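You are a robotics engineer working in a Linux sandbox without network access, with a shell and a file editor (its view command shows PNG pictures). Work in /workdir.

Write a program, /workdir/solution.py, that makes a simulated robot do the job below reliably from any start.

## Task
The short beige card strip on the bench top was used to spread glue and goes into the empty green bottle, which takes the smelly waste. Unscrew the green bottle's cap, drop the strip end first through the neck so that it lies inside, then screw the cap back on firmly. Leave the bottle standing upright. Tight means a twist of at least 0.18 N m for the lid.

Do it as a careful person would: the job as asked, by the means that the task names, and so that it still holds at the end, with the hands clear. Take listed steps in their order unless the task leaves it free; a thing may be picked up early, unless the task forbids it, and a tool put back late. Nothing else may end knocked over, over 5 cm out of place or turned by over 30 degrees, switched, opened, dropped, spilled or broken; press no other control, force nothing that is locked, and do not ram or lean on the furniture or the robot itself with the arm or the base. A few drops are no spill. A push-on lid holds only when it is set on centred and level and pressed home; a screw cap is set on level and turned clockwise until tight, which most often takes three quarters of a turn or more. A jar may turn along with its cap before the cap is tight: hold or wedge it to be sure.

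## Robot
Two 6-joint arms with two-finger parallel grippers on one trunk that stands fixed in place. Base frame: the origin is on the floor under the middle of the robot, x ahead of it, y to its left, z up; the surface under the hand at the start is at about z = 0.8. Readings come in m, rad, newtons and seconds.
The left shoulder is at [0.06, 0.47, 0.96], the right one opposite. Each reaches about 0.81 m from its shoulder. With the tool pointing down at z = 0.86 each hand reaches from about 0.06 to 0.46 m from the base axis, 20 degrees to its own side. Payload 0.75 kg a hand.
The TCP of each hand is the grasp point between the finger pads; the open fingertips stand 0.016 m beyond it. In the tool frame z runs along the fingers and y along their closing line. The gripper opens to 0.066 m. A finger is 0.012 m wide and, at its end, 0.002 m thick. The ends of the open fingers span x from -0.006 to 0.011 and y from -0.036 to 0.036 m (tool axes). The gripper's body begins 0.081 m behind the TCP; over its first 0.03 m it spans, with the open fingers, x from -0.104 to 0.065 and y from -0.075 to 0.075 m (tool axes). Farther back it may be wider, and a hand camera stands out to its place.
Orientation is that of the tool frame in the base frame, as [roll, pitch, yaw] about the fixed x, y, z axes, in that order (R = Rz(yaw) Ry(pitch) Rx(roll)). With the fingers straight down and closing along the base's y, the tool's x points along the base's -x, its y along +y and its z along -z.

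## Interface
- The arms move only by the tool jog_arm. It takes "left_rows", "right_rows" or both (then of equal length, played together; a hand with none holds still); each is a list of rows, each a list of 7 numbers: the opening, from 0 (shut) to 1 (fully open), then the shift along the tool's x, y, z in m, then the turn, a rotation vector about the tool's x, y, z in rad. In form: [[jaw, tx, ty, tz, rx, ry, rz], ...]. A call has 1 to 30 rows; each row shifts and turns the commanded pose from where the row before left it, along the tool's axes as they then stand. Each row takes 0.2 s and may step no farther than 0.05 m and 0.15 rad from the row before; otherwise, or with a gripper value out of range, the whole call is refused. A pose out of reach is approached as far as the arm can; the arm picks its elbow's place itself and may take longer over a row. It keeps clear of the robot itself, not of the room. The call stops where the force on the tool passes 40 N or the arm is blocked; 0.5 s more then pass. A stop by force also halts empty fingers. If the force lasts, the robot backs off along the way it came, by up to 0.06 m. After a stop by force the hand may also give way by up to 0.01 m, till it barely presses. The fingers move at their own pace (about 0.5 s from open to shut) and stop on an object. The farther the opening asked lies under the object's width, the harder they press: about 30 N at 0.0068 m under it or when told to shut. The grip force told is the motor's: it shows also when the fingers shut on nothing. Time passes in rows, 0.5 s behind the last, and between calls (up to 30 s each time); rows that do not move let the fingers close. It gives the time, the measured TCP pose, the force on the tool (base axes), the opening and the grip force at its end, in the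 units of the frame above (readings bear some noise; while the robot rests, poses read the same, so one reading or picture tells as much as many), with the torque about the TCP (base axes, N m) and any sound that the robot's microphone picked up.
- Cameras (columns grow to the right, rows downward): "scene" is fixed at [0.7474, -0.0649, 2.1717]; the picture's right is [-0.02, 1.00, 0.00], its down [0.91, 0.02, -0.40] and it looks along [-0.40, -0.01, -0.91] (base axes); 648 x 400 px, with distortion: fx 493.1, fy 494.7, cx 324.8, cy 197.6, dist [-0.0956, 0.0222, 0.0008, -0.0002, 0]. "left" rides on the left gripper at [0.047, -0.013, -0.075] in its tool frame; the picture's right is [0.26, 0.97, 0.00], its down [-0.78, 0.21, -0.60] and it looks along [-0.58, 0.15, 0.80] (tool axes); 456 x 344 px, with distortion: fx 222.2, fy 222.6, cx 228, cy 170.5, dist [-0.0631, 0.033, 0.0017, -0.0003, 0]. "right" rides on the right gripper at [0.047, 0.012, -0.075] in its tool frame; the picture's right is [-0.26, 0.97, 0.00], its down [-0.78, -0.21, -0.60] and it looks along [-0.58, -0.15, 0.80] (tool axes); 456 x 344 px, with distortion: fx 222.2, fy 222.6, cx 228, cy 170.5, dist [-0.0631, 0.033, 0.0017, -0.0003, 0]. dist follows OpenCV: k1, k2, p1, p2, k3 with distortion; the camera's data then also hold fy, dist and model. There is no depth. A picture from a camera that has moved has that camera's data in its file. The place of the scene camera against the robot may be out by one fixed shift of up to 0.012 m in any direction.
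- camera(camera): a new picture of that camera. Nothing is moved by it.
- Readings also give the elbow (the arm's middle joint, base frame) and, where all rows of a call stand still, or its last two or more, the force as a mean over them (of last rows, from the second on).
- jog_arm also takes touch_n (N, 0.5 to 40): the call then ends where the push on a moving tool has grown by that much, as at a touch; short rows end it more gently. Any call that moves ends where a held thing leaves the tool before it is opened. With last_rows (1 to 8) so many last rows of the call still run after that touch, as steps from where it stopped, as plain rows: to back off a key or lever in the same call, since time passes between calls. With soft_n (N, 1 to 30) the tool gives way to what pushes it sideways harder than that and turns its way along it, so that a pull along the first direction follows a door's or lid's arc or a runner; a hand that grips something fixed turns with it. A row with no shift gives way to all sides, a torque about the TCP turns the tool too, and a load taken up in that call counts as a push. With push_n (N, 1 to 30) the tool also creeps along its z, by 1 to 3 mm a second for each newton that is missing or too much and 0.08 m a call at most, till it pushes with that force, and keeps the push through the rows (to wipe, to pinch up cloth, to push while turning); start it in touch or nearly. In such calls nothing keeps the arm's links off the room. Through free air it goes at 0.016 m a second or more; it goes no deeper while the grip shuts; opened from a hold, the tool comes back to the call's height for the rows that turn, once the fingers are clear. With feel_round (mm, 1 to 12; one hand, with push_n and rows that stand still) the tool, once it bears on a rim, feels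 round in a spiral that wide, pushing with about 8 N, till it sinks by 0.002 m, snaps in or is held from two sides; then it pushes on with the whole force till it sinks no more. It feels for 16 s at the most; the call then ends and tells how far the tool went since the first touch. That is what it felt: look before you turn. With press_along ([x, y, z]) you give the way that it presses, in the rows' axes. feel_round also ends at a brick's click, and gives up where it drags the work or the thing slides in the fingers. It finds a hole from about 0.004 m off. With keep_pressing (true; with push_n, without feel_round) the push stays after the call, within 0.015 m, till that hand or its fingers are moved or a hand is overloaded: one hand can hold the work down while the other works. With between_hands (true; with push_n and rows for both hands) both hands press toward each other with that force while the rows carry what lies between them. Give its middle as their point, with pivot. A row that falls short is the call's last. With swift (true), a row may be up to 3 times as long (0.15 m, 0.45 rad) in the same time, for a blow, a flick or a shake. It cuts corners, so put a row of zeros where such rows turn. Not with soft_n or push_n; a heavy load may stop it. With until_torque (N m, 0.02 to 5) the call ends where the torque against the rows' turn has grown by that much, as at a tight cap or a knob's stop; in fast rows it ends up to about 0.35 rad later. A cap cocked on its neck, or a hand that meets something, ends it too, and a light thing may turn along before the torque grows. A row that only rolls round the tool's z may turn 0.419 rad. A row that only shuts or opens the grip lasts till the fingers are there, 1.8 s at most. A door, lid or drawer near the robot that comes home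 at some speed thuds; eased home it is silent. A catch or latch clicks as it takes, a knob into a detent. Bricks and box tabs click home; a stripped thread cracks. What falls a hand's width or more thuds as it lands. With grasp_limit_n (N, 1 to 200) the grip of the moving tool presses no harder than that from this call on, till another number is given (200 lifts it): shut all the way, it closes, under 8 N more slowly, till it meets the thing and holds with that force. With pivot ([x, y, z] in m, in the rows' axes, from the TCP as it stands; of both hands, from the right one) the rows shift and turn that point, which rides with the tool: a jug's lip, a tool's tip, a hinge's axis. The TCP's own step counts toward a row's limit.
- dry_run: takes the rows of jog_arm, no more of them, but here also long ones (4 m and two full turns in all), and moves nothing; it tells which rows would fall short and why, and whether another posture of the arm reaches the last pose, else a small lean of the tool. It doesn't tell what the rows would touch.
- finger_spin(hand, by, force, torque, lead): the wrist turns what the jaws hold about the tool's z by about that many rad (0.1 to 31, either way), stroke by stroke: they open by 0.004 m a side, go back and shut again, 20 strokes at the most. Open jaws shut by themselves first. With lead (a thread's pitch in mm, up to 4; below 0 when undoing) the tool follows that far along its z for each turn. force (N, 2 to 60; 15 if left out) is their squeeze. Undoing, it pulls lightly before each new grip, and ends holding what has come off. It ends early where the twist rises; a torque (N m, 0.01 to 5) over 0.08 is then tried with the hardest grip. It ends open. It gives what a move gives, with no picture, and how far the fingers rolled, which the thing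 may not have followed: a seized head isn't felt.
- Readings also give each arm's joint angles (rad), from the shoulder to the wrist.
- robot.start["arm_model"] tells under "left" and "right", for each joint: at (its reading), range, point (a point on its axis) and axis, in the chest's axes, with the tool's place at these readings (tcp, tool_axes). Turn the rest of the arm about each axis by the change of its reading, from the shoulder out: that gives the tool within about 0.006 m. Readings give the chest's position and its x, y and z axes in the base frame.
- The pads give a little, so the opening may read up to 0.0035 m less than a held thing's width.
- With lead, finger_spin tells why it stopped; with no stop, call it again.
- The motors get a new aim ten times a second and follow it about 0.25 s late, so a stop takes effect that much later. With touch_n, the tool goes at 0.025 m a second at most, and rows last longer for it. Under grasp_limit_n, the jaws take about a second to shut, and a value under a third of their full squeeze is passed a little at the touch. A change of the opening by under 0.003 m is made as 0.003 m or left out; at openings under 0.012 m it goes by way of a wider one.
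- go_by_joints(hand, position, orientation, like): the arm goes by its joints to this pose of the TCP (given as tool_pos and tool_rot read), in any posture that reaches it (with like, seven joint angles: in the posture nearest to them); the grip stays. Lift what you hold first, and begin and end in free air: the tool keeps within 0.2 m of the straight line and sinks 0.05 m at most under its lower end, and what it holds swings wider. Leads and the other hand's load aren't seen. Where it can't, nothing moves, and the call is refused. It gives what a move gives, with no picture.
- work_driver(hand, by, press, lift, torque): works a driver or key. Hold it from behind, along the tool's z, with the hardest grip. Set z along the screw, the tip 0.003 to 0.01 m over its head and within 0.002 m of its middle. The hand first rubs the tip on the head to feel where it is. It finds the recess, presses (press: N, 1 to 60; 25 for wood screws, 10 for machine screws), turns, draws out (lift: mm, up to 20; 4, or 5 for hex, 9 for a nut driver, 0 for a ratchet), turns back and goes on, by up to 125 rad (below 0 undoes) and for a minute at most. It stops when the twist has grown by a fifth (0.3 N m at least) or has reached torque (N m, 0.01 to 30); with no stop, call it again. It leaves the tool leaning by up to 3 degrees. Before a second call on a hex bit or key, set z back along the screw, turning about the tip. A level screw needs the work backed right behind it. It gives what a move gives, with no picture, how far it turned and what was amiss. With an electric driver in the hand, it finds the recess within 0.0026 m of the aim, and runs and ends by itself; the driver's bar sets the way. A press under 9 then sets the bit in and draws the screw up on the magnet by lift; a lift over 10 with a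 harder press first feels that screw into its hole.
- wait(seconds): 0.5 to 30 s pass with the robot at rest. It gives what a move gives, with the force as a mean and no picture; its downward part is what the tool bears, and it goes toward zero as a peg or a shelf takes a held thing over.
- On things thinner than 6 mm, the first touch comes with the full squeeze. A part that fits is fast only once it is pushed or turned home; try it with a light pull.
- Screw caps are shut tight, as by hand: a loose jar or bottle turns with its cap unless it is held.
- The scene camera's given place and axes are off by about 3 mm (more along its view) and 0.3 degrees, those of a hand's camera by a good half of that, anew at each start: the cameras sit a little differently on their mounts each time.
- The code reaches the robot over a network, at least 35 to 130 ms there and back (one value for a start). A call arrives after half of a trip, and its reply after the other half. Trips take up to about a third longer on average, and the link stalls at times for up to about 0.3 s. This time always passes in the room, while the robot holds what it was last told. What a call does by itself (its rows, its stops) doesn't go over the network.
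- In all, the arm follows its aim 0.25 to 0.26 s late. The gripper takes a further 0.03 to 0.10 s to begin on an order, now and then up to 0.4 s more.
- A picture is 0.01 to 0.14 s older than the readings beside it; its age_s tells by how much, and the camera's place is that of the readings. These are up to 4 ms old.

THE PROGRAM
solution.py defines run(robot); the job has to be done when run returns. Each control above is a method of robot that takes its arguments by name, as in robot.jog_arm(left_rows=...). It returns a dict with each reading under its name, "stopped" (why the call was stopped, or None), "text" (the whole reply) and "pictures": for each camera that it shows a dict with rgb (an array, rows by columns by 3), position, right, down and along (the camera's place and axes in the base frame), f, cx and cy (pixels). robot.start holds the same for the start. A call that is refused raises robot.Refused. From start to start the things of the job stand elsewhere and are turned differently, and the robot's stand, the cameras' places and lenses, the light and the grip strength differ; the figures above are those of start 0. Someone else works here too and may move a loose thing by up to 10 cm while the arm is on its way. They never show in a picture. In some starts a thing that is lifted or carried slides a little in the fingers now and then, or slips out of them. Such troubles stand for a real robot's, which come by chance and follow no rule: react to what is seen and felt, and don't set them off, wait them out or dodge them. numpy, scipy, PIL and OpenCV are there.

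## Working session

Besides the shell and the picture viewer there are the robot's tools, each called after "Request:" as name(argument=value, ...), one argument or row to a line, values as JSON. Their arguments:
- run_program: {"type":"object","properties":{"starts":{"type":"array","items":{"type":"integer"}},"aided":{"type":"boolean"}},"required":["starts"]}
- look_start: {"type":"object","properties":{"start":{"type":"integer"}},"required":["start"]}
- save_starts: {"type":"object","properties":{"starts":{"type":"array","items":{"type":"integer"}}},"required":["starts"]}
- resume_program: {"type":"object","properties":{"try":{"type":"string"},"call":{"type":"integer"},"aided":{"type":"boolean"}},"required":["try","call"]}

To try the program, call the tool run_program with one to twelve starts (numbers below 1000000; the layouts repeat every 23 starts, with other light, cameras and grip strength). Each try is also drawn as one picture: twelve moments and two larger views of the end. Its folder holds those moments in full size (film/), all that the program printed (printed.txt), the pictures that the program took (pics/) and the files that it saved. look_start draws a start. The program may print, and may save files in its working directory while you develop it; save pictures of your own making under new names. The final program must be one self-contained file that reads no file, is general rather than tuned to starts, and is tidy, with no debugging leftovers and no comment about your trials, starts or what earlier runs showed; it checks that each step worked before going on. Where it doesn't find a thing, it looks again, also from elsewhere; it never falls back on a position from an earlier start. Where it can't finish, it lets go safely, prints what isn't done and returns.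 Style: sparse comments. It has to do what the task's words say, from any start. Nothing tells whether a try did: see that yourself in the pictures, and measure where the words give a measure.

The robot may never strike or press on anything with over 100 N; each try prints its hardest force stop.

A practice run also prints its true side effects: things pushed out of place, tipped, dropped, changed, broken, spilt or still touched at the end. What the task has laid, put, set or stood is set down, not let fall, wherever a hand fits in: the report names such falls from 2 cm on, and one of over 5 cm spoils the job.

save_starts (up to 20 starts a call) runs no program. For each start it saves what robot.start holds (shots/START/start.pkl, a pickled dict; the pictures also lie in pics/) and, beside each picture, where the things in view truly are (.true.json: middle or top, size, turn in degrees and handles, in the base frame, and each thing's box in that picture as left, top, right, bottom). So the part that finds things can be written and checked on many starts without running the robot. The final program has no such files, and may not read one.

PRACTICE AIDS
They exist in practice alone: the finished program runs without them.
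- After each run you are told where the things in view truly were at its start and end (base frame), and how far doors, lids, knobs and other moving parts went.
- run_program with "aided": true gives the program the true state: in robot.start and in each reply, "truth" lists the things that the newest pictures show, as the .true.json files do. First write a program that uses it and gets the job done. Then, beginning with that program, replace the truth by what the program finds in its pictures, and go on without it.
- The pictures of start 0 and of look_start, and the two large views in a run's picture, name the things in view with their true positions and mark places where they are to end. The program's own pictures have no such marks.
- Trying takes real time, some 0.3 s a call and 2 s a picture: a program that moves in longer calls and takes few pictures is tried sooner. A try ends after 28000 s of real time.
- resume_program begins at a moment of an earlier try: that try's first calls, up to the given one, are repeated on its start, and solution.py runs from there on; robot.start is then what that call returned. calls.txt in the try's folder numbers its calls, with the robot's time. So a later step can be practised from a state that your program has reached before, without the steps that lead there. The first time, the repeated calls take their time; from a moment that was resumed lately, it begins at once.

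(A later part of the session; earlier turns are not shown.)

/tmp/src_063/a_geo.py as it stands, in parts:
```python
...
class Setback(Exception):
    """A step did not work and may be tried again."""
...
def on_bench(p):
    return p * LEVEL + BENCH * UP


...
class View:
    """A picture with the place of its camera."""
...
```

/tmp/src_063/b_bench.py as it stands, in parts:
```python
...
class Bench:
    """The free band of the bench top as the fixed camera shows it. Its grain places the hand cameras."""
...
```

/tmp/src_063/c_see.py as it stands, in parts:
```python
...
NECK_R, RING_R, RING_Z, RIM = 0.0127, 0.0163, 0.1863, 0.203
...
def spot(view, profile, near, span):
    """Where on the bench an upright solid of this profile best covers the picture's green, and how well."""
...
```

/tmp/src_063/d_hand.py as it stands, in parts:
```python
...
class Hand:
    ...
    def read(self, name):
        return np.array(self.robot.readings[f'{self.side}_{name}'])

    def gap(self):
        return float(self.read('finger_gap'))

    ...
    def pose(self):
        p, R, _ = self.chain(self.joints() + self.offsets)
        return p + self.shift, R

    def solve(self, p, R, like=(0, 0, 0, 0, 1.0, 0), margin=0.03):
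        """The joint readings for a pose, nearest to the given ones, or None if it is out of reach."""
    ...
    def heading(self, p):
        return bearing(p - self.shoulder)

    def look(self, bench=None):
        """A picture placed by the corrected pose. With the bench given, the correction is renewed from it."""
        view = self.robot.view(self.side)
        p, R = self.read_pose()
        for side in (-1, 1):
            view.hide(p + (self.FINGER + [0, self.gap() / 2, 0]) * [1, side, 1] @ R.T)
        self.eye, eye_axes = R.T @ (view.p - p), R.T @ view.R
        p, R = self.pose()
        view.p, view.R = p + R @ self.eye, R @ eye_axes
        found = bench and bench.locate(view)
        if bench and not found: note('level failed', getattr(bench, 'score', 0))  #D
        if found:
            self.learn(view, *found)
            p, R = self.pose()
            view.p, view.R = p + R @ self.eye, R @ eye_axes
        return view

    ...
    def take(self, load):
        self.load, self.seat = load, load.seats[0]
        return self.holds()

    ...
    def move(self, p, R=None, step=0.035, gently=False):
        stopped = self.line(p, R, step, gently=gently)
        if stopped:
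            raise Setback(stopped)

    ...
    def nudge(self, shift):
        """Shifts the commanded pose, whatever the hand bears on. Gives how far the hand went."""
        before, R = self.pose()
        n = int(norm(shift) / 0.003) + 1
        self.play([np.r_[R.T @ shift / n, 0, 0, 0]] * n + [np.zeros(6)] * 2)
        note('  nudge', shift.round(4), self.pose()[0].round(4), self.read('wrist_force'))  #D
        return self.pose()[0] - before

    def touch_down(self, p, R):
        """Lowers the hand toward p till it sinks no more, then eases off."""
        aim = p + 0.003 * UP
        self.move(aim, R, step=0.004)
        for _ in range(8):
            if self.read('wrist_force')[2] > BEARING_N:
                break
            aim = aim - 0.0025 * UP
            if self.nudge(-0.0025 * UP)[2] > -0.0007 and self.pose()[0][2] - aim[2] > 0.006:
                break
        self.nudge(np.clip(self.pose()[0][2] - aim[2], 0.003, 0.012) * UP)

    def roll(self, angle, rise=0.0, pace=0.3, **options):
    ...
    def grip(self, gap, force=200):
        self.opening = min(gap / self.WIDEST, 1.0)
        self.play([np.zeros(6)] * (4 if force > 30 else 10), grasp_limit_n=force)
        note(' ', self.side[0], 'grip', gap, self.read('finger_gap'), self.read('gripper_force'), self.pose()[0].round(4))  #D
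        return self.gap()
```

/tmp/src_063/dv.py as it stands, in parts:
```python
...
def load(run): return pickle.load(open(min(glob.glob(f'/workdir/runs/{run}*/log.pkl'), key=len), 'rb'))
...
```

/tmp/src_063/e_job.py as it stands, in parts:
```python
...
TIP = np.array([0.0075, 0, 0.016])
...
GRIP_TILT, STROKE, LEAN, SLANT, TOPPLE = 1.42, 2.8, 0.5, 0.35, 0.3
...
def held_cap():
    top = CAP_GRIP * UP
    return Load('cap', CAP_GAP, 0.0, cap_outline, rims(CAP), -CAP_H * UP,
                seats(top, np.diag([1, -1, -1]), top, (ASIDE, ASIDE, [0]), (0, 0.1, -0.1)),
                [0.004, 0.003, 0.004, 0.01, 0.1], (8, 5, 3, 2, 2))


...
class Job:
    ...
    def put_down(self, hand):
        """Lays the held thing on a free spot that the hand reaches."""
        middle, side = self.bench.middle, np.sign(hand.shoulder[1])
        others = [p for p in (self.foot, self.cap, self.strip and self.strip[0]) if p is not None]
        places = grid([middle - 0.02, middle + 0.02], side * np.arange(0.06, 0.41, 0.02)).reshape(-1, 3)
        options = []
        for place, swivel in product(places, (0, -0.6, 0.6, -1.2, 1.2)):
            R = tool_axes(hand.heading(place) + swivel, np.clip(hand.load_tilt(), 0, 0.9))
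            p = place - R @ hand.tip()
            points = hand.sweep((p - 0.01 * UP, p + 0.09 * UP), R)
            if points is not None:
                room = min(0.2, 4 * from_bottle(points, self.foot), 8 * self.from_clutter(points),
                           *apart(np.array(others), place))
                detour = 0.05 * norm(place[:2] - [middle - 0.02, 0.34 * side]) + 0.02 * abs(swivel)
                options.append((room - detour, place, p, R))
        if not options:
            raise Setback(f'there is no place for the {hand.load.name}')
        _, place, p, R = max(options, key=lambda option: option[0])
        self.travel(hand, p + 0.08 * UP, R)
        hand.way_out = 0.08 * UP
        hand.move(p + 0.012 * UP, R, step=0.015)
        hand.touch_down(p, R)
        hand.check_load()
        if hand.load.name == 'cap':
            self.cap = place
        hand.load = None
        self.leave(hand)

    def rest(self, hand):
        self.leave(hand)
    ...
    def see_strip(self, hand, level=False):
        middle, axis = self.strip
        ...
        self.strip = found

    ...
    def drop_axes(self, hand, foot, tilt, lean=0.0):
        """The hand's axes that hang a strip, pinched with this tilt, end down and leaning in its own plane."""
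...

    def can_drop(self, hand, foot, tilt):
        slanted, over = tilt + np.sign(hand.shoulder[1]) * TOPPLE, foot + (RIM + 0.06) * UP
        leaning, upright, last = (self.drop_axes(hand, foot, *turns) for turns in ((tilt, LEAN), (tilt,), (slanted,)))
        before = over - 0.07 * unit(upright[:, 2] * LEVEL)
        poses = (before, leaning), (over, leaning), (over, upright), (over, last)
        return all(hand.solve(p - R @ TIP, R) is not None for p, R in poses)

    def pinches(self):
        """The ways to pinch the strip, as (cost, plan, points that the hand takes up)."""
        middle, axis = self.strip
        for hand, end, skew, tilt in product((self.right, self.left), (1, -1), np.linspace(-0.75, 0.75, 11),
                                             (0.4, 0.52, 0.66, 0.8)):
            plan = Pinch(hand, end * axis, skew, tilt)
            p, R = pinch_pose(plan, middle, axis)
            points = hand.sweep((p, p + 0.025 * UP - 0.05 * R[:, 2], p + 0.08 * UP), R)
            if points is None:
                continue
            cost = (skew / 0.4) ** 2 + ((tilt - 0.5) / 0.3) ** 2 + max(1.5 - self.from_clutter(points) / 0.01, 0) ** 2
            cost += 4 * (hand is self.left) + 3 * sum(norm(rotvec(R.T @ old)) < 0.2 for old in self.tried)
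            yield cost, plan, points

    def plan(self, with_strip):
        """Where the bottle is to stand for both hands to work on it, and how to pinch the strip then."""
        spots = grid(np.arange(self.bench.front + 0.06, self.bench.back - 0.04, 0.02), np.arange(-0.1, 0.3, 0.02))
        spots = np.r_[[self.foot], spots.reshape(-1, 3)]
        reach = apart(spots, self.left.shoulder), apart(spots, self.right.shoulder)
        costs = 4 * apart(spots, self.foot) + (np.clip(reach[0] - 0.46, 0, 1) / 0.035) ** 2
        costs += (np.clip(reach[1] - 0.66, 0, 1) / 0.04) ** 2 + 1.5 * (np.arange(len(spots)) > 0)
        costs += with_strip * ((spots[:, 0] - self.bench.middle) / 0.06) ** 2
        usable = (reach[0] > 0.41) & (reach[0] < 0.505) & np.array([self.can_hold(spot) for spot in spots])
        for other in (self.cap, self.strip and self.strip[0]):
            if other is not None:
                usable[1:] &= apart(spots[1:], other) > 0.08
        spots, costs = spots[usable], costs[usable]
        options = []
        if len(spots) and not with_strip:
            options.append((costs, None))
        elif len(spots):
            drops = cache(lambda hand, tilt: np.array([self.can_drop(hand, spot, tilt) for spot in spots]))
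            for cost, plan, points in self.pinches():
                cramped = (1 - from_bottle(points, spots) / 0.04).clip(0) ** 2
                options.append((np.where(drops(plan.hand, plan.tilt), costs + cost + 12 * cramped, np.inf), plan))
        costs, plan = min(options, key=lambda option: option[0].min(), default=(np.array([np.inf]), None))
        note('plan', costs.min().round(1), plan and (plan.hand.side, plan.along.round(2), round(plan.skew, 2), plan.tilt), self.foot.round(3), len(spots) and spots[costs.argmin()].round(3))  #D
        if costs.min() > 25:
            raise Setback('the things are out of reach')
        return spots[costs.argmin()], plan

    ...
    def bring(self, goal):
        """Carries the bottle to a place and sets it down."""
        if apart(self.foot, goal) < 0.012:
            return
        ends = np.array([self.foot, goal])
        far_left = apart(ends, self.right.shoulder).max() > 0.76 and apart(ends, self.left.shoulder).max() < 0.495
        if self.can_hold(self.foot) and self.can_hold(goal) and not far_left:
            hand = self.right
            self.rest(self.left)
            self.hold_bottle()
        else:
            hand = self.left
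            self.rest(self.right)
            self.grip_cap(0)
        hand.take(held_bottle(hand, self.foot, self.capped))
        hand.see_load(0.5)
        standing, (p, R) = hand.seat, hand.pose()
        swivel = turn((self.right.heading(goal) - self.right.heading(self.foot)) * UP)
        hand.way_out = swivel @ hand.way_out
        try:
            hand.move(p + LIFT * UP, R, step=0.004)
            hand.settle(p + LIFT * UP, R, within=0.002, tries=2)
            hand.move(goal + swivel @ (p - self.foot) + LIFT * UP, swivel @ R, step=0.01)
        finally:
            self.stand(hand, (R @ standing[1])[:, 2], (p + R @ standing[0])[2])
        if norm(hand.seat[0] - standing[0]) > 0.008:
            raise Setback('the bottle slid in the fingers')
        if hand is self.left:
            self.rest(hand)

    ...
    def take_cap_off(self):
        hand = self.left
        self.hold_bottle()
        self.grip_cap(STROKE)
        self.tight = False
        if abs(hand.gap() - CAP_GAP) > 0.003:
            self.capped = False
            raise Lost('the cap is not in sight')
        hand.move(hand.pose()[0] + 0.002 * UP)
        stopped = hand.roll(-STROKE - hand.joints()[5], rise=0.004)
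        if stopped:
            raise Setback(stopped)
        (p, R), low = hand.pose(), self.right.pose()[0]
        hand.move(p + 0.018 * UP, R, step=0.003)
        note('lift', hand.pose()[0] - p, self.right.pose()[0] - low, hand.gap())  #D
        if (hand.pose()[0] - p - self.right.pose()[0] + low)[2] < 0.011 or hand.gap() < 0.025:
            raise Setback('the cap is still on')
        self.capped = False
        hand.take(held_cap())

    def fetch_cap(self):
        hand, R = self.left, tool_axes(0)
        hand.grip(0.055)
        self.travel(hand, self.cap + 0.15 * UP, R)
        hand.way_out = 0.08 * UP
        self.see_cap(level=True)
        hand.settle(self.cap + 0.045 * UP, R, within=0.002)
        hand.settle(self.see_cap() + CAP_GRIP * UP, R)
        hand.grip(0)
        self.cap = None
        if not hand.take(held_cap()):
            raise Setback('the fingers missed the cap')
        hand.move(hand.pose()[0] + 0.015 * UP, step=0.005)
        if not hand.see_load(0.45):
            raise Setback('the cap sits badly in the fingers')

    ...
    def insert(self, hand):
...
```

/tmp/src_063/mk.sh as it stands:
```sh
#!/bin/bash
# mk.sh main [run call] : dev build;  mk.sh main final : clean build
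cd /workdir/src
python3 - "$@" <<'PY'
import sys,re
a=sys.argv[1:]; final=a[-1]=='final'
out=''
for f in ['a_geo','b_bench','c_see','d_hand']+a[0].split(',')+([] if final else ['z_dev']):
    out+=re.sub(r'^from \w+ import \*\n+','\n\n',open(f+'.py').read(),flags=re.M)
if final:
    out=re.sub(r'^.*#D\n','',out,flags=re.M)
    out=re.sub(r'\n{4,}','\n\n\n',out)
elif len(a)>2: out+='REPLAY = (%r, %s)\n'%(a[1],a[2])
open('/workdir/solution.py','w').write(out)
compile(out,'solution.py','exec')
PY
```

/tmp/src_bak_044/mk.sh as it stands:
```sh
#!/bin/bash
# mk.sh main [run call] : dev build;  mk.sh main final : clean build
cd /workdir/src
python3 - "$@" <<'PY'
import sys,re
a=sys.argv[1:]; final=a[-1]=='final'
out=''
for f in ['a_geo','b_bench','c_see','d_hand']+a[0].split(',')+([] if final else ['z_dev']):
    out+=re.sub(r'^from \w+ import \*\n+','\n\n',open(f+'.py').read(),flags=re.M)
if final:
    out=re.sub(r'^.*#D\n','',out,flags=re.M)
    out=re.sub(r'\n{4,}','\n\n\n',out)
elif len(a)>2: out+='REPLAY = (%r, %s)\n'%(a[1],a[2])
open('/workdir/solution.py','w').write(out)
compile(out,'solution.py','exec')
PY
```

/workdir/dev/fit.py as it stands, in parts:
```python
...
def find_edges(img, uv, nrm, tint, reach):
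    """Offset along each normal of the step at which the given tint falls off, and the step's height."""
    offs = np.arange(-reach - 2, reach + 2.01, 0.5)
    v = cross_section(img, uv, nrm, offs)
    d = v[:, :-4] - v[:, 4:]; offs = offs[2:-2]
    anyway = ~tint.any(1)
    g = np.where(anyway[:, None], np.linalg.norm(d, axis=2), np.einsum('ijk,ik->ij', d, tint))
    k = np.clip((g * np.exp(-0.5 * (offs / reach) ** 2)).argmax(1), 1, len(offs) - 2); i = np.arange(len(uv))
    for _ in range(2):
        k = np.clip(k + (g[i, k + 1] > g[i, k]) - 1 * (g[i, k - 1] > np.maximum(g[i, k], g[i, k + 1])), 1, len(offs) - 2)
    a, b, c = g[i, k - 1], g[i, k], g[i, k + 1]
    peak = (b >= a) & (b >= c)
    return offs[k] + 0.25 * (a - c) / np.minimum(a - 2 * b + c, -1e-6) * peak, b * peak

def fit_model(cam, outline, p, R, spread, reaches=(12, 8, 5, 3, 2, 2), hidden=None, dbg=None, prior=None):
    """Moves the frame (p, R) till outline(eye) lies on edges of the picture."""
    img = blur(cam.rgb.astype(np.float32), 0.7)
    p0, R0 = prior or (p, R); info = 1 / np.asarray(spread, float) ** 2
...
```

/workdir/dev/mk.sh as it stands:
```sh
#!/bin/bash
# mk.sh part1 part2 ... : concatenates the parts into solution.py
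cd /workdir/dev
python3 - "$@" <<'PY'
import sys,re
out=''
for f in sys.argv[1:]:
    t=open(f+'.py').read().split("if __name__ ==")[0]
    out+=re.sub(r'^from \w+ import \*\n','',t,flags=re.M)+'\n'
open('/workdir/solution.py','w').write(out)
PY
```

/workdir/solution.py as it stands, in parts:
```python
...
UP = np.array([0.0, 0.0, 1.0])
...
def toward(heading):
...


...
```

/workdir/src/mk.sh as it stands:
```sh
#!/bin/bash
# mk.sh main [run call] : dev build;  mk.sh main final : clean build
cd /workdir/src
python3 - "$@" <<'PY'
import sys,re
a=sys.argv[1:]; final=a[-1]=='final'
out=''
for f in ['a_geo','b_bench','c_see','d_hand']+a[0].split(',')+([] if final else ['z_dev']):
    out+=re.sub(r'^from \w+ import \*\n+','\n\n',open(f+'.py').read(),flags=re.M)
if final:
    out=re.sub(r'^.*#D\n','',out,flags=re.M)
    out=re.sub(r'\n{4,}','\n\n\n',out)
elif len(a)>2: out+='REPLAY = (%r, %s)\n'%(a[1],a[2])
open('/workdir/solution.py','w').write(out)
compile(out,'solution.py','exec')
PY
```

```bash
cd /workdir/src && python3 - <<'EOF'
def sub(s, old, new):
    assert s.count(old) == 1, (s.count(old), old)
    return s.replace(old, new)
s=open('d_hand.py').read()
s=sub(s,"        self.nudge(np.clip(self.pose()[0][2] - aim[2], 0.003, 0.012) * UP)\n",
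        "        return self.nudge(np.clip(self.pose()[0][2] - aim[2], 0.003, 0.012) * UP)[2]\n")
s=sub(s,'till it sinks no more, then eases off."""','till it sinks no more, then eases off. Gives how far that raised it."""')
s=sub(s,"#D\n        return self.gap()\n",'''#D
        return self.gap()

    def let_go(self):
        """Opens in stages, so that a thing that clings to a finger comes off it."""
        self.load, gap = None, self.gap()
        for more in (0.006, 0.015, self.WIDEST):
            self.grip(gap + more)
''')
s=sub(s,"    def look(self, bench=None):\n",'''    def way_up(self, p):
        """Away from the bench, and drawn in: a stretched arm reads its friction as a large force."""
        return 0.08 * UP - 0.02 * toward(self.heading(p))

    def look(self, bench=None):
''')
open('d_hand.py','w').write(s)
s=open('e_job.py').read()
s=sub(s,"""        finally:
            hand.load = None
            hand.grip(hand.WIDEST)
""","""        finally:
            hand.let_go()
""")
s=sub(s,"""            self.cap = place
        hand.load = None
""","""            self.cap = place
        else:
            hand.nudge(0.004 * UP)  # The fingertips are on the bench.
        hand.let_go()
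""")
s=sub(s,"""                hand.touch_down(p, R)
                self.foot""","""                risen = hand.touch_down(p, R)
                if risen > 0.001:
                    hand.nudge(-(risen + 0.003) * UP)
                self.foot""")
s=sub(s,"""        hand.way_out = 0.08 * UP
        self.see_strip(hand, level=True)""","""        hand.way_out = hand.way_up(p)
        self.see_strip(hand, level=True)""")
s=sub(s,"p + 0.025 * UP - 0.05 * R[:, 2], p + 0.08 * UP), R)","p + 0.025 * UP - 0.05 * R[:, 2], p + 0.08 * UP, p + hand.way_up(p)), R)")
open('e_job.py','w').write(s)
print('patched')
EOF
grep -n -A3 "def touch_down" d_hand.py; grep -n -B1 -A2 "return self.nudge(np.clip" d_hand.py; ./mk.sh e_job final; cd /workdir; diff /tmp/solution_063.py solution.py; awk 'length>120' solution.py; cp solution.py /tmp/solution_081.py
```

```text
patched
295:    def touch_down(self, p, R):
296-        """Lowers the hand toward p till it sinks no more, then eases off. Gives how far that raised it."""
297-        aim = p + 0.003 * UP
298-        self.move(aim, R, step=0.004)
304-                break
305:        return self.nudge(np.clip(self.pose()[0][2] - aim[2], 0.003, 0.012) * UP)[2]
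306-
307-    def roll(self, angle, rise=0.0, pace=0.3, **options):
591a592,595
>     def way_up(self, p):
>         """Away from the bench, and drawn in: a stretched arm reads its friction as a large force."""
>         return 0.08 * UP - 0.02 * toward(self.heading(p))
> 
748c752
<         """Lowers the hand toward p till it sinks no more, then eases off."""
---
>         """Lowers the hand toward p till it sinks no more, then eases off. Gives how far that raised it."""
757c761
<         self.nudge(np.clip(self.pose()[0][2] - aim[2], 0.003, 0.012) * UP)
---
>         return self.nudge(np.clip(self.pose()[0][2] - aim[2], 0.003, 0.012) * UP)[2]
767a772,777
>     def let_go(self):
>         """Opens in stages, so that a thing that clings to a finger comes off it."""
>         self.load, gap = None, self.gap()
>         for more in (0.006, 0.015, self.WIDEST):
>             self.grip(gap + more)
> 
899c909,911
<         hand.load = None
---
>         else:
>             hand.nudge(0.004 * UP)  # The fingertips are on the bench.
>         hand.let_go()
1033c1045
<             points = hand.sweep((p, p + 0.025 * UP - 0.05 * R[:, 2], p + 0.08 * UP), R)
---
>             points = hand.sweep((p, p + 0.025 * UP - 0.05 * R[:, 2], p + 0.08 * UP, p + hand.way_up(p)), R)
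1159c1171,1173
<                 hand.touch_down(p, R)
---
>                 risen = hand.touch_down(p, R)
>                 if risen > 0.001:
>                     hand.nudge(-(risen + 0.003) * UP)
1165,1166c1179
<             hand.load = None
<             hand.grip(hand.WIDEST)
---
>             hand.let_go()
1279c1292
<         hand.way_out = 0.08 * UP
---
>         hand.way_out = hand.way_up(p)
```

Request:
run_program(
  starts=[720013,720020,830003,830006],
)

```text
start 720013: the program ran to its end; ended at 513 s after 241 calls; force stops 0; side effects: none; picture: runs/081_start720013/film.png
truly, at the start (base frame, m): thinner bottle middle [0.453, 0.206, 0.901], turned 93.0 degrees; card strip middle [0.459, 0.11, 0.801], turned 124.0 degrees; lid middle [0.453, 0.206, 0.998], turned 93.0 degrees; lasting margin middle [0.571, -0.298, 0.9], its own corners [[0.64, -0.27, 0.887], [0.522, -0.269, 0.914], [0.522, -0.322, 0.914], [0.64, -0.337, 0.887]], 44% lying open
truly, at the end (base frame, m): thinner bottle middle [0.452, 0.207, 0.901], turned 95.0 degrees; lid middle [0.452, 0.207, 0.998], turned 87.0 degrees; bench stove knob middle [0.55, 0.408, 0.858], turned to 0.0 degrees (shut 0.0, open 150.0); lasting margin middle [0.571, -0.298, 0.9], its own corners [[0.64, -0.27, 0.887], [0.522, -0.269, 0.914], [0.522, -0.322, 0.914], [0.64, -0.337, 0.887]], 44% lying open
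truly, parts that move: bench stove knob turns from 0 (shut) to 150 (open) degrees: 0 at the start, 0 to 0 on the way, 0 at the end; pincer handle turns from 0 (shut) to 42 (open) degrees: 10 at the start, 10 to 10 on the way, 10 at the end
Setback in drop_strip: the strip is not seen in the bottle
The strip is out of sight, but it was let go in the neck and heard to land.
The cap bears 0.33 N m after 241 degrees.
Done: the strip is in the bottle and the cap is on tight.

start 720020: the program ran to its end; ended at 619 s after 330 calls; force stops 0; side effects: none; picture: runs/081_start720020/film.png
truly, at the start (base frame, m): thinner bottle middle [0.388, 0.281, 0.901], turned -70.0 degrees; card strip middle [0.359, 0.108, 0.801], turned 101.0 degrees; lid middle [0.388, 0.281, 0.998], turned -70.0 degrees; lasting margin middle [0.571, -0.348, 0.9], its own corners [[0.64, -0.32, 0.887], [0.522, -0.319, 0.914], [0.522, -0.372, 0.914], [0.64, -0.387, 0.887]], 44% lying open
truly, at the end (base frame, m): thinner bottle middle [0.387, 0.277, 0.901], turned -77.0 degrees; lid middle [0.387, 0.277, 0.999], turned -130.0 degrees; lasting margin middle [0.571, -0.348, 0.9], its own corners [[0.64, -0.32, 0.887], [0.522, -0.319, 0.914], [0.522, -0.372, 0.914], [0.64, -0.387, 0.887]], 44% lying open; bench stove knob middle [0.55, 0.358, 0.858], turned to 0.0 degrees (shut 0.0, open 150.0)
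truly, parts that move: bench stove knob turns from 0 (shut) to 150 (open) degrees: 0 at the start, 0 to 0 on the way, 0 at the end
Setback in unscrew: the cap is still on
Setback in drop_strip: the strip is not where it was
The cap bears 0.40 N m after 241 degrees.
Done: the strip is in the bottle and the cap is on tight.

start 830003: the program ran to its end; ended at 416 s after 215 calls; force stops 0; side effects: none; picture: runs/081_start830003/film.png
truly, at the start (base frame, m): thinner bottle middle [0.389, 0.198, 0.901], turned -46.0 degrees; card strip middle [0.425, 0.103, 0.801], turned 63.0 degrees; lid middle [0.389, 0.198, 0.998], turned -46.0 degrees; lasting margin middle [0.571, -0.298, 0.9], its own corners [[0.64, -0.27, 0.887], [0.522, -0.269, 0.914], [0.522, -0.322, 0.914], [0.64, -0.337, 0.887]], 44% lying open; bench stove knob middle [0.55, 0.408, 0.858], turned to 0.0 degrees (shut 0.0, open 150.0)
truly, at the end (base frame, m): thinner bottle middle [0.384, 0.198, 0.901], turned -46.0 degrees; lid middle [0.384, 0.198, 0.999], turned -52.0 degrees; bench stove knob middle [0.55, 0.408, 0.858], turned to 0.0 degrees (shut 0.0, open 150.0); lasting margin middle [0.571, -0.298, 0.9], its own corners [[0.64, -0.27, 0.887], [0.522, -0.269, 0.914], [0.522, -0.322, 0.914], [0.64, -0.337, 0.887]], 44% lying open
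truly, parts that move: bench stove knob turns from 0 (shut) to 150 (open) degrees: 0 at the start, 0 to 0 on the way, 0 at the end
Setback in drop_strip: the strip is not where it was
The cap bears 0.37 N m after 243 degrees.
Done: the strip is in the bottle and the cap is on tight.

start 830006: the program ran to its end; ended at 617 s after 306 calls; force stops 1, the hardest at 40 N; side effects: none; picture: runs/081_start830006/film.png
truly, at the start (base frame, m): thinner bottle middle [0.388, 0.281, 0.901], turned -70.0 degrees; card strip middle [0.359, 0.108, 0.801], turned 101.0 degrees; lid middle [0.388, 0.281, 0.998], turned -70.0 degrees; lasting margin middle [0.571, -0.348, 0.9], its own corners [[0.64, -0.32, 0.887], [0.522, -0.319, 0.914], [0.522, -0.372, 0.914], [0.64, -0.387, 0.887]], 44% lying open; bench stove knob middle [0.55, 0.358, 0.858], turned to 0.0 degrees (shut 0.0, open 150.0)
truly, at the end (base frame, m): thinner bottle middle [0.388, 0.282, 0.901], turned -70.0 degrees; lid middle [0.388, 0.282, 0.998], turned -72.0 degrees; lasting margin middle [0.571, -0.348, 0.9], its own corners [[0.64, -0.32, 0.887], [0.522, -0.319, 0.914], [0.522, -0.372, 0.914], [0.64, -0.387, 0.887]], 44% lying open; bench stove knob middle [0.55, 0.358, 0.858], turned to 0.0 degrees (shut 0.0, open 150.0); lasting margin middle [0.571, -0.202, 0.901], its own corners [[0.64, -0.163, 0.887], [0.522, -0.178, 0.915], [0.522, -0.231, 0.916], [0.64, -0.23, 0.887]], 49% lying open
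truly, parts that move: bench stove knob turns from 0 (shut) to 150 (open) degrees: 0 at the start, 0 to 0 on the way, 0 at the end; pincer handle turns from 0 (shut) to 42 (open) degrees: 10 at the start, 10 to 10 on the way, 10 at the end
Setback in drop_strip: stopped in row 3 (right hand): the force on the tool passed its limit at 40 N (the readings are from after the stop); the commanded pose is now the measured one
The cap bears 0.35 N m after 240 degrees.
Done: the strip is in the bottle and the cap is on tight.
```

```bash
cd /workdir && for s in 720020 830006; do echo == $s; python3 - <<EOF
L=[l.split() for l in open('/workdir/runs/081_start$s/calls.txt')]
t0=0; out=''
lo,hi=(45,80) if '$s'=='720020' else (78,112)
for n,t,_,name in [l[:4] for l in L]:
    t=float(t)
    if lo<=int(n)<=hi: out+=('[%s cam] '%n if name=='camera' else '%s:%.1f '%(n,t-t0))
    t0=t
print(out)
EOF
done; cat > /tmp/peek.py <<'EOF'
def run(robot):
    s = robot.start
    print(s['time'], [(k, s[k]) for k in s if k.endswith(('tool_pos', 'wrist_force', 'finger_gap', 'joint angles'))], s['stopped'])
    robot.camera(camera='left'); robot.camera(camera='right')
EOF
```

```text
== 720020
45:1.3 [46 cam] 47:1.3 [48 cam] 49:1.9 50:1.5 51:1.4 52:4.5 [53 cam] 54:7.9 [55 cam] 56:4.0 57:1.1 58:1.2 59:1.1 [60 cam] 61:1.4 62:1.1 63:1.2 64:1.2 65:1.5 66:1.2 67:4.8 68:2.3 69:1.6 70:2.2 71:5.0 72:1.4 73:2.5 74:4.9 75:3.2 [76 cam] [77 cam] 78:2.5 79:4.2 [80 cam] 
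== 830006
78:3.2 79:1.4 80:3.2 [81 cam] 82:2.7 83:4.5 [84 cam] 85:5.7 [86 cam] 87:2.4 88:1.2 [89 cam] 90:1.3 91:1.2 92:1.2 93:1.3 94:1.4 95:1.2 96:1.2 97:1.2 98:1.7 99:4.6 100:2.0 101:2.4 102:6.8 [103 cam] 104:4.6 [105 cam] 106:2.8 107:1.2 [108 cam] 109:1.8 [110 cam] 111:1.5 112:2.2 
```

```bash
cd /workdir && python3 - <<EOF
L=[l.split() for l in open('/workdir/runs/081_start830006/calls.txt')]
t0=0; out=''
for n,t,_,name in [l[:4] for l in L]:
    t=float(t)
    if 110<=int(n)<=150: out+=('[%s cam] '%n if name=='camera' else '%s:%.1f '%(n,t-t0))
    t0=t
print(out)
import glob,json,numpy as np
for f in sorted(glob.glob('/workdir/runs/081_start830006/pics/*.json')):
    n=int(f.split('/')[-1][:3])
    if 100<=n<=175:
        j=json.load(open(f)); print(f.split('/')[-1][:-5],np.round(j['position'],3),np.round(j['along'],2))
EOF
cp /tmp/peek.py solution.py
```

```text
[110 cam] 111:1.5 112:2.2 113:7.3 114:1.4 115:2.0 116:1.7 117:1.2 118:1.2 119:1.2 120:1.6 121:1.5 122:1.7 123:1.6 124:1.6 125:1.4 126:2.5 127:3.5 [128 cam] [129 cam] 130:3.1 [131 cam] 132:5.5 [133 cam] 134:6.3 [135 cam] 136:9.2 137:1.4 138:4.3 [139 cam] 140:6.1 [141 cam] 142:6.8 [143 cam] 144:1.4 145:1.2 [146 cam] 147:1.5 [148 cam] 149:1.4 [150 cam] 
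100_scene [ 0.219 -0.095  1.942] [ 0.06  0.31 -0.95]
103_right [ 0.245 -0.082  1.116] [ 0.46  0.52 -0.72]
106_right [ 0.382 -0.002  0.923] [-0.14  0.9  -0.41]
109_right [0.377 0.011 0.894] [-0.14  0.9  -0.42]
126_right [0.26  0.077 1.15 ] [ 0.51  0.12 -0.85]
128_right [0.269 0.146 1.137] [ 0.52  0.12 -0.85]
131_right [0.287 0.102 1.134] [ 0.51  0.11 -0.85]
134_right [0.335 0.152 1.144] [ 0.52  0.11 -0.85]
154_scene [ 0.219 -0.095  1.942] [ 0.06  0.31 -0.95]
155_scene [ 0.219 -0.095  1.942] [ 0.06  0.31 -0.95]
157_left [0.367 0.368 1.17 ] [ 0.56 -0.04 -0.83]
159_left [0.276 0.238 1.178] [ 0.49 -0.32 -0.81]
162_left [0.168 0.177 1.18 ] [ 0.33 -0.49 -0.81]
167_right [ 0.27  -0.075  1.1  ] [ 0.47  0.5  -0.73]
169_right [ 0.288 -0.036  1.042] [ 0.58  0.71 -0.4 ]
171_right [0.306 0.006 0.862] [0.53 0.7  0.48]
175_right [0.322 0.037 0.86 ] [0.53 0.7  0.48]
```

Request:
resume_program(
  try="081_start720020",
  call=67,
)

```text
start 720020: the program ran to its end; ended at 120 s after 2 calls; force stops 0; side effects: thinner bottle was pushed out of place; thinner bottle is still touched; thinner bottle/cap is still touched; thinner bottle does not stay where it was left; picture: runs/082_start720020/film.png
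truly, at the start (base frame, m): thinner bottle middle [0.388, 0.281, 0.901], turned -70.0 degrees; card strip middle [0.359, 0.108, 0.801], turned 101.0 degrees; lid middle [0.388, 0.281, 0.998], turned -70.0 degrees; lasting margin middle [0.571, -0.348, 0.9], its own corners [[0.64, -0.32, 0.887], [0.522, -0.319, 0.914], [0.522, -0.372, 0.914], [0.64, -0.387, 0.887]], 44% lying open
truly, at the end (base frame, m): thinner bottle middle [0.437, 0.157, 0.907], turned -80.0 degrees; card strip middle [0.359, 0.108, 0.801], turned 101.0 degrees; lid middle [0.437, 0.156, 1.013], turned -119.0 degrees; bench stove knob middle [0.55, 0.358, 0.858], turned to 0.0 degrees (shut 0.0, open 150.0); bound insole middle [0.65, 0.101, 0.807], turned 2.0 degrees; bound insole middle [0.65, 0.101, 0.802], turned 0.0 degrees; shoe on its last middle [0.64, -0.051, 0.853], turned -180.0 degrees; bench gas stove middle [0.734, 0.34, 0.867], turned -90.0 degrees; lasting margin middle [0.571, -0.202, 0.901], its own corners [[0.64, -0.163, 0.887], [0.522, -0.178, 0.915], [0.522, -0.231, 0.916], [0.64, -0.23, 0.887]], 49% lying open; shoe on its last middle [0.64, -0.201, 0.853], turned -180.0 degrees
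truly, parts that move: bench stove knob turns from 0 (shut) to 150 (open) degrees: 0 at the start, 0 to 0 on the way, 0 at the end
120.1 [('left_tool_pos', [0.4349, 0.159, 1.0276]), ('left_wrist_force', [-7.5, 7.6, -7.8]), ('left_finger_gap', 0.0315), ('left_joint angles', [0.67, 0.449, 0.0, 1.047, 0.054, 1.625, 2.796]), ('right_tool_pos', [0.4242, 0.1685, 0.9018]), ('right_wrist_force', [-0.4, -2.6, 4.9]), ('right_finger_gap', 0.0555), ('right_joint angles', [1.047, 0.967, 0.0, 1.152, -0.042, -0.431, 0.009])] None
```

Request:
resume_program(
  try="081_start720020",
  call=68,
)

```text
start 720020: the program ran to its end; ended at 123 s after 2 calls; force stops 0; side effects: thinner bottle was pushed out of place; thinner bottle is still touched; thinner bottle/cap is still touched; picture: runs/083_start720020/film.png
truly, at the start (base frame, m): thinner bottle middle [0.388, 0.281, 0.901], turned -70.0 degrees; card strip middle [0.359, 0.108, 0.801], turned 101.0 degrees; lid middle [0.388, 0.281, 0.998], turned -70.0 degrees; lasting margin middle [0.571, -0.348, 0.9], its own corners [[0.64, -0.32, 0.887], [0.522, -0.319, 0.914], [0.522, -0.372, 0.914], [0.64, -0.387, 0.887]], 44% lying open
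truly, at the end (base frame, m): thinner bottle middle [0.438, 0.157, 0.905], turned -80.0 degrees; card strip middle [0.359, 0.108, 0.801], turned 101.0 degrees; lid middle [0.439, 0.155, 1.021], turned -119.0 degrees; bench stove knob middle [0.55, 0.358, 0.858], turned to 0.0 degrees (shut 0.0, open 150.0); bound insole middle [0.65, 0.101, 0.807], turned 2.0 degrees; bound insole middle [0.65, 0.101, 0.802], turned 0.0 degrees; shoe on its last middle [0.64, -0.051, 0.853], turned -180.0 degrees; bench gas stove middle [0.734, 0.34, 0.867], turned -90.0 degrees; lasting margin middle [0.571, -0.202, 0.901], its own corners [[0.64, -0.163, 0.887], [0.522, -0.178, 0.915], [0.522, -0.231, 0.916], [0.64, -0.23, 0.887]], 49% lying open; shoe on its last middle [0.64, -0.201, 0.853], turned -180.0 degrees
truly, parts that move: bench stove knob turns from 0 (shut) to 150 (open) degrees: 0 at the start, 0 to 0 on the way, 0 at the end
122.4 [('left_tool_pos', [0.4361, 0.1575, 1.035]), ('left_wrist_force', [-17.3, 14.3, -8.4]), ('left_finger_gap', 0.0315), ('left_joint angles', [0.672, 0.473, 0.0, 0.981, 0.056, 1.681, 2.794]), ('right_tool_pos', [0.4245, 0.168, 0.9001]), ('right_wrist_force', [-0.7, -2.8, 4.5]), ('right_finger_gap', 0.0555), ('right_joint angles', [1.047, 0.969, 0.0, 1.154, -0.042, -0.429, 0.009])] None
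```

```bash
cd /workdir && cp /tmp/solution_081.py solution.py
```

```text
(no output)
```

```bash
cd /workdir && cp /tmp/peek.py solution.py
```

```text
(no output)
```

Request:
resume_program(
  try="081_start830006",
  call=111,
)

```text
start 830006: the program ran to its end; ended at 216 s after 2 calls; force stops 1, the hardest at 40 N; side effects: thinner bottle was pushed out of place; shank strip is still touched; picture: runs/084_start830006/film.png
truly, at the start (base frame, m): thinner bottle middle [0.388, 0.281, 0.901], turned -70.0 degrees; card strip middle [0.359, 0.108, 0.801], turned 101.0 degrees; lid middle [0.388, 0.281, 0.998], turned -70.0 degrees; lasting margin middle [0.571, -0.348, 0.9], its own corners [[0.64, -0.32, 0.887], [0.522, -0.319, 0.914], [0.522, -0.372, 0.914], [0.64, -0.387, 0.887]], 44% lying open; bench stove knob middle [0.55, 0.358, 0.858], turned to 0.0 degrees (shut 0.0, open 150.0)
truly, at the end (base frame, m): thinner bottle middle [0.421, 0.16, 0.901], turned -76.0 degrees; card strip middle [0.416, 0.163, 1.04], turned -45.0 degrees; lid middle [0.364, 0.36, 0.808], turned 105.0 degrees; bench stove knob middle [0.55, 0.358, 0.858], turned to 0.0 degrees (shut 0.0, open 150.0); bound insole middle [0.65, 0.101, 0.807], turned 2.0 degrees; bound insole middle [0.65, 0.101, 0.802], turned 0.0 degrees; shoe on its last middle [0.64, -0.051, 0.853], turned -180.0 degrees; lasting margin middle [0.571, -0.202, 0.901], its own corners [[0.64, -0.163, 0.887], [0.522, -0.178, 0.915], [0.522, -0.231, 0.916], [0.64, -0.23, 0.887]], 49% lying open; bench gas stove middle [0.734, 0.34, 0.867], turned -90.0 degrees
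truly, parts that move: bench stove knob turns from 0 (shut) to 150 (open) degrees: 0 at the start, 0 to 0 on the way, 0 at the end
215.5 [('left_tool_pos', [0.2725, 0.4465, 1.1356]), ('left_wrist_force', [-0.1, -0.8, 0.1]), ('left_finger_gap', 0.066), ('left_joint angles', [0.061, -0.456, 0.0, 1.758, 0.054, 1.826, 0.101]), ('right_tool_pos', [0.3873, 0.1653, 1.0601]), ('right_wrist_force', [-7.2, -27.8, -7.6]), ('right_finger_gap', 0.0174), ('right_joint angles', [1.262, 0.88, 0.0, 0.569, -0.876, 0.883, -2.724])] stopped in row 3 (right hand): the force on the tool passed its limit at 40 N (the readings are from after the stop); the commanded pose is now the measured one
```

```bash
cd /workdir && cp /tmp/solution_081.py solution.py; ls dev /tmp/t4*.py; head -30 src/x9.py
```

```text
/tmp/t4.py
/tmp/t40.py
/tmp/t41.py
/tmp/t42.py
/tmp/t43.py
/tmp/t44.py
/tmp/t45.py
/tmp/t46.py
/tmp/t47.py
/tmp/t48.py
/tmp/t49.py

dev:
base.py
bench.py
cal.pkl
e1.py
e2.py
e3.py
e4.py
e5.py
fit.py
hand.py
mk.sh
mont.py
strip.py
t1.py
t2.py
t3.py
t4.py
t5.py
t6.py
vis.py
wrap.py
from e_job import *
_stand = Job.stand
class End(Exception): pass
def stand(self, hand, upright, floor):
    if LOG.old: return _stand(self, hand, upright, floor)
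    def righting(): return np.cross(hand.pose()[1] @ hand.seat[1][:, 2], upright)
    def tell(tag):
        self.robot.view('right'); ts = {t['name']: t for t in LOG.items[-1][2]['truth']}
        b, l = (np.array(ts[k]['centre']) for k in ('thinner bottle', 'lid')); ax = unit(l - b); h = toward(hand.heading(b)); p = hand.pose()[0]
        at = b + ax * ((p - b) @ ax)
        print('TURNED', tag, 'tilt', ts['thinner bottle']['tilt'], 'foot %.3f' % ((b - 0.1015 * ax) @ h), 'z', b[2], 'depth %.3f' % ((at - p) @ h), 'hand %.3f %.3f' % (p @ h, p[2]), hand.gap(), hand.read('gripper_force'))
    hand.see_load(0.5); tell('start')
    (now, before), (foot, _) = hand.pose(), hand.seat
    w = righting()
    MODE = 'A'
    for k in (0.25, 0.5, 0.75, 1.0, 1.25):
        R = turn(w * k) @ before
        p = now + (before - R) @ foot - 0.005 * min(k, 1) * UP
        hand.move(p, R, step=0.004); tell(k)
    hand.grip(0.066); tell('open')
    raise End
Job.stand = stand
```

```bash
cd /tmp && grep -l "\.plan(" t4*.py; for f in $(grep -l "\.plan(" t4*.py | tail -1); do cat $f; done; nproc
```

```text
t40.py
import sys,time; sys.path.insert(0,'/workdir/src')
from dv import *
from e_job import *
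import builtins
last=[]
builtins.note=lambda *a: last.append(a)
class F: pass
rng=np.random.default_rng(int(sys.argv[1])); costs=[]
for i in range(int(sys.argv[1]),23,2):
    f=F(); f.start=s=pickle.load(open(f'/workdir/shots/{i}/start.pkl','rb')); v=View(s['pictures']['scene']); J=Job(f); J.bench=B=Bench(v)
    if i==7: B.back=0.53; B.middle=(B.front+B.back)/2
    T={t['name']:t for t in json.load(open(f'/workdir/shots/{i}/pics/000_scene.true.json'))['things']}
    J.foot=on_bench(np.array(T['thinner bottle']['centre'])); st=T['card strip']; p0=on_bench(np.array(st['centre'])); J.strip=p0,toward(np.radians(st['yaw']))
    J.foot=J.plan(True)[0]; J.cap=np.array([(B.front+B.back)/2-0.02,0.34,0.8]); n=0
    while n<16:
        p=p0+rng.uniform(0.05,0.1)*toward(rng.uniform(0,6.3)); a=toward(np.radians(st['yaw']+rng.uniform(-20,20)))
        if not B.front+0.03<p[0]<B.back+0.01 or apart(p,J.foot)<0.06: continue
        n+=1; J.strip=p,a
        try: J.plan(True)
        except Setback: print(i,'FAIL',round(B.front,3),round(B.back,3),p.round(3),round(np.degrees(bearing(a))),last[-1][1:],flush=True)
        costs.append(last[-1][1])
print(np.percentile(costs,[50,80,90,95,99]),len(costs))
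2
```

```bash
cd /workdir/src && grep -n -A3 "drops" e_job.py | head -20 && cat > /tmp/t50.py <<'EOF'
import sys,time; sys.path.insert(0,'/workdir/src')
from dv import *
from e_job import *
import builtins
last=[]
builtins.note=lambda *a: last.append(a)
class F: pass
for i in range(23):
    f=F(); f.start=s=pickle.load(open(f'/workdir/shots/{i}/start.pkl','rb')); v=View(s['pictures']['scene']); J=Job(f); J.bench=B=Bench(v)
    if i==7: B.back=0.53; B.middle=(B.front+B.back)/2
    T={t['name']:t for t in json.load(open(f'/workdir/shots/{i}/pics/000_scene.true.json'))['things']}
    J.foot=on_bench(np.array(T['thinner bottle']['centre'])); st=T['card strip']; p0=on_bench(np.array(st['centre'])); J.strip=p0,toward(np.radians(st['yaw']))
    t=time.time(); spot,plan=J.plan(True); t=time.time()-t
    h=plan.hand; tilt=plan.tilt
    slanted, over = tilt + np.sign(h.shoulder[1]) * TOPPLE, spot + (RIM + 0.06) * UP
    el=[h.solve(over-R@TIP,R)[2] for R in (J.drop_axes(h,spot,*tu) for tu in ((tilt, LEAN), (tilt,), (slanted,)))]
    print(i,J.foot[:2],'->',spot[:2].round(2),h.side[0],'skew %.2f tilt %.2f elbow %.2f cost %.1f %.1fs'%(plan.skew,plan.tilt,min(el),last[-1][1],t))
EOF
python3 /tmp/t50.py > /tmp/before.txt; python3 - <<'EOF'
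def sub(s, old, new):
    assert s.count(old) == 1, (s.count(old), old)
    return s.replace(old, new)
s=open('e_job.py').read()
s=sub(s,"def can_drop(self, hand, foot, tilt):","def can_drop(self, hand, foot, tilt, margin=0.03):")
s=sub(s,"""        return all(hand.solve(p - R @ TIP, R) is not None for p, R in poses)
""","""        return all(hand.solve(p - R @ TIP, R, margin=margin) is not None for p, R in poses)

    def drop_cost(self, hand, foot, tilt):
        if not self.can_drop(hand, foot, tilt):
            return np.inf
        return 0 if self.can_drop(hand, foot, tilt, margin=0.07) else 3
""")
s=sub(s,"np.array([self.can_drop(hand, spot, tilt) for spot in spots])","np.array([self.drop_cost(hand, spot, tilt) for spot in spots])")
s=sub(s,"np.where(drops(plan.hand, plan.tilt), costs + cost + 12 * cramped, np.inf)","costs + cost + drops(plan.hand, plan.tilt) + 12 * cramped")
i=s.index("        hand.move(p + 0.018 * UP, R, step=0.003)"); j=s.index("    def fetch_cap")
print(s[i:j])
s=s[:i]+"""        for _ in range(2):
            hand.move(p + 0.018 * UP, R, step=0.003)
            if (hand.pose()[0] - p - self.right.pose()[0] + low)[2] > 0.011 and hand.gap() > 0.025:
                self.capped = False
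                hand.take(held_cap())
                return
        raise Setback('the cap is still on')

"""+s[j:]
open('e_job.py','w').write(s)
EOF
python3 /tmp/t50.py > /tmp/after.txt; paste -d'\n' /tmp/before.txt /tmp/after.txt | awk 'NR%2==1{a=$0;x=$0;sub(/ cost.*/,"",x);next}{y=$0;sub(/ cost.*/,"",y); if(x!=y){print a; print "   " $0} else print "same " $0}'
```

```text
302:            drops = cache(lambda hand, tilt: np.array([self.can_drop(hand, spot, tilt) for spot in spots]))
303-            for cost, plan, points in self.pinches():
304-                cramped = (1 - from_bottle(points, spots) / 0.04).clip(0) ** 2
305:                options.append((np.where(drops(plan.hand, plan.tilt), costs + cost + 12 * cramped, np.inf), plan))
306-        costs, plan = min(options, key=lambda option: option[0].min(), default=(np.array([np.inf]), None))
307-        note('plan', costs.min().round(1), plan and (plan.hand.side, plan.along.round(2), round(plan.skew, 2), plan.tilt), self.foot.round(3), len(spots) and spots[costs.argmin()].round(3))  #D
308-        if costs.min() > 25:
        hand.move(p + 0.018 * UP, R, step=0.003)
        note('lift', hand.pose()[0] - p, self.right.pose()[0] - low, hand.gap())  #D
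        if (hand.pose()[0] - p - self.right.pose()[0] + low)[2] < 0.011 or hand.gap() < 0.025:
            raise Setback('the cap is still on')
        self.capped = False
        hand.take(held_cap())


same 0 [0.35  0.147] -> [0.3  0.14] r skew 0.60 tilt 0.52 elbow 1.22 cost 4.7 2.0s
same 1 [0.467 0.112] -> [0.37 0.12] r skew 0.45 tilt 0.52 elbow 1.16 cost 3.5 1.5s
2 [0.389 0.198] -> [0.34 0.16] r skew 0.15 tilt 0.66 elbow 0.71 cost 3.3 1.0s
   2 [0.389 0.198] -> [0.34 0.14] r skew 0.30 tilt 0.66 elbow 0.89 cost 3.5 1.1s
same 3 [0.312 0.097] -> [0.35 0.12] r skew 0.00 tilt 0.52 elbow 1.21 cost 1.9 1.5s
same 4 [0.25  0.159] -> [0.31 0.14] r skew -0.15 tilt 0.66 elbow 0.99 cost 2.4 1.1s
5 [0.388 0.281] -> [0.45 0.16] r skew -0.15 tilt 0.40 elbow 0.70 cost 8.5 0.7s
   5 [0.388 0.281] -> [0.43 0.16] r skew -0.15 tilt 0.40 elbow 0.81 cost 9.9 0.7s
same 6 [0.302 0.038] -> [0.33 0.12] r skew 0.75 tilt 0.66 elbow 1.07 cost 6.8 2.0s
same 7 [0.363 0.266] -> [0.37 0.12] r skew 0.00 tilt 0.52 elbow 1.15 cost 2.2 1.9s
same 8 [0.353 0.153] -> [0.32 0.08] l skew 0.15 tilt 0.80 elbow 1.57 cost 9.3 1.2s
same 9 [0.403 0.086] -> [0.36 0.16] r skew 0.15 tilt 0.52 elbow 0.92 cost 3.1 1.8s
same 10 [0.361 0.089] -> [0.36 0.09] r skew -0.15 tilt 0.52 elbow 1.35 cost 1.1 2.0s
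same 11 [0.479 0.224] -> [0.37 0.12] r skew 0.00 tilt 0.52 elbow 1.16 cost 2.2 2.1s
same 12 [0.416 0.278] -> [0.37 0.12] r skew 0.00 tilt 0.52 elbow 1.16 cost 2.2 2.1s
same 13 [0.464 0.296] -> [0.37 0.12] r skew 0.00 tilt 0.52 elbow 1.17 cost 2.8 1.6s
same 14 [0.464 0.057] -> [0.36 0.12] r skew 0.00 tilt 0.52 elbow 1.18 cost 2.2 1.5s
same 15 [0.348 0.21 ] -> [0.36 0.12] r skew -0.30 tilt 0.66 elbow 0.99 cost 3.1 1.6s
same 16 [0.441 0.25 ] -> [0.38 0.12] r skew 0.00 tilt 0.52 elbow 1.14 cost 2.3 2.0s
same 17 [0.402 0.26 ] -> [0.36 0.12] r skew -0.45 tilt 0.66 elbow 0.99 cost 4.7 1.2s
same 18 [0.39  0.116] -> [0.39 0.12] r skew -0.75 tilt 0.66 elbow 0.89 cost 4.9 1.6s
same 19 [0.421 0.093] -> [0.37 0.12] r skew 0.00 tilt 0.52 elbow 1.16 cost 1.8 2.0s
same 20 [0.471 0.146] -> [0.36 0.12] r skew 0.30 tilt 0.52 elbow 1.18 cost 3.1 1.6s
21 [0.453 0.206] -> [0.31 0.08] l skew 0.00 tilt 0.52 elbow 1.85 cost 8.0 0.8s
   21 [0.453 0.206] -> [0.31 0.06] l skew 0.00 tilt 0.52 elbow 1.79 cost 8.1 0.6s
same 22 [0.468 0.12 ] -> [0.36 0.14] r skew 0.00 tilt 0.52 elbow 1.06 cost 2.4 1.2s
```

```bash
cd /workdir/src && ./mk.sh e_job final; cd /workdir; diff /tmp/solution_081.py solution.py | head -60; awk 'length>120' solution.py; cp solution.py /tmp/solution_085.py; python3 -c "print([939987+23*m+k for m,k in enumerate((5,5,2,21,12,13,14,15,16,17,18,20))])"
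```

```text
1031c1031
<     def can_drop(self, hand, foot, tilt):
---
>     def can_drop(self, hand, foot, tilt, margin=0.03):
1036c1036,1041
<         return all(hand.solve(p - R @ TIP, R) is not None for p, R in poses)
---
>         return all(hand.solve(p - R @ TIP, R, margin=margin) is not None for p, R in poses)
> 
>     def drop_cost(self, hand, foot, tilt):
>         if not self.can_drop(hand, foot, tilt):
>             return np.inf
>         return 0 if self.can_drop(hand, foot, tilt, margin=0.07) else 3
1069c1074
<             drops = cache(lambda hand, tilt: np.array([self.can_drop(hand, spot, tilt) for spot in spots]))
---
>             drops = cache(lambda hand, tilt: np.array([self.drop_cost(hand, spot, tilt) for spot in spots]))
1072c1077
<                 options.append((np.where(drops(plan.hand, plan.tilt), costs + cost + 12 * cramped, np.inf), plan))
---
>                 options.append((costs + cost + drops(plan.hand, plan.tilt) + 12 * cramped, plan))
1196,1200c1201,1207
<         hand.move(p + 0.018 * UP, R, step=0.003)
<         if (hand.pose()[0] - p - self.right.pose()[0] + low)[2] < 0.011 or hand.gap() < 0.025:
<             raise Setback('the cap is still on')
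<         self.capped = False
<         hand.take(held_cap())
---
>         for _ in range(2):
>             hand.move(p + 0.018 * UP, R, step=0.003)
>             if (hand.pose()[0] - p - self.right.pose()[0] + low)[2] > 0.011 and hand.gap() > 0.025:
>                 self.capped = False
>                 hand.take(held_cap())
>                 return
>         raise Setback('the cap is still on')
[939992, 940015, 940035, 940077, 940091, 940115, 940139, 940163, 940187, 940211, 940235, 940260]
```

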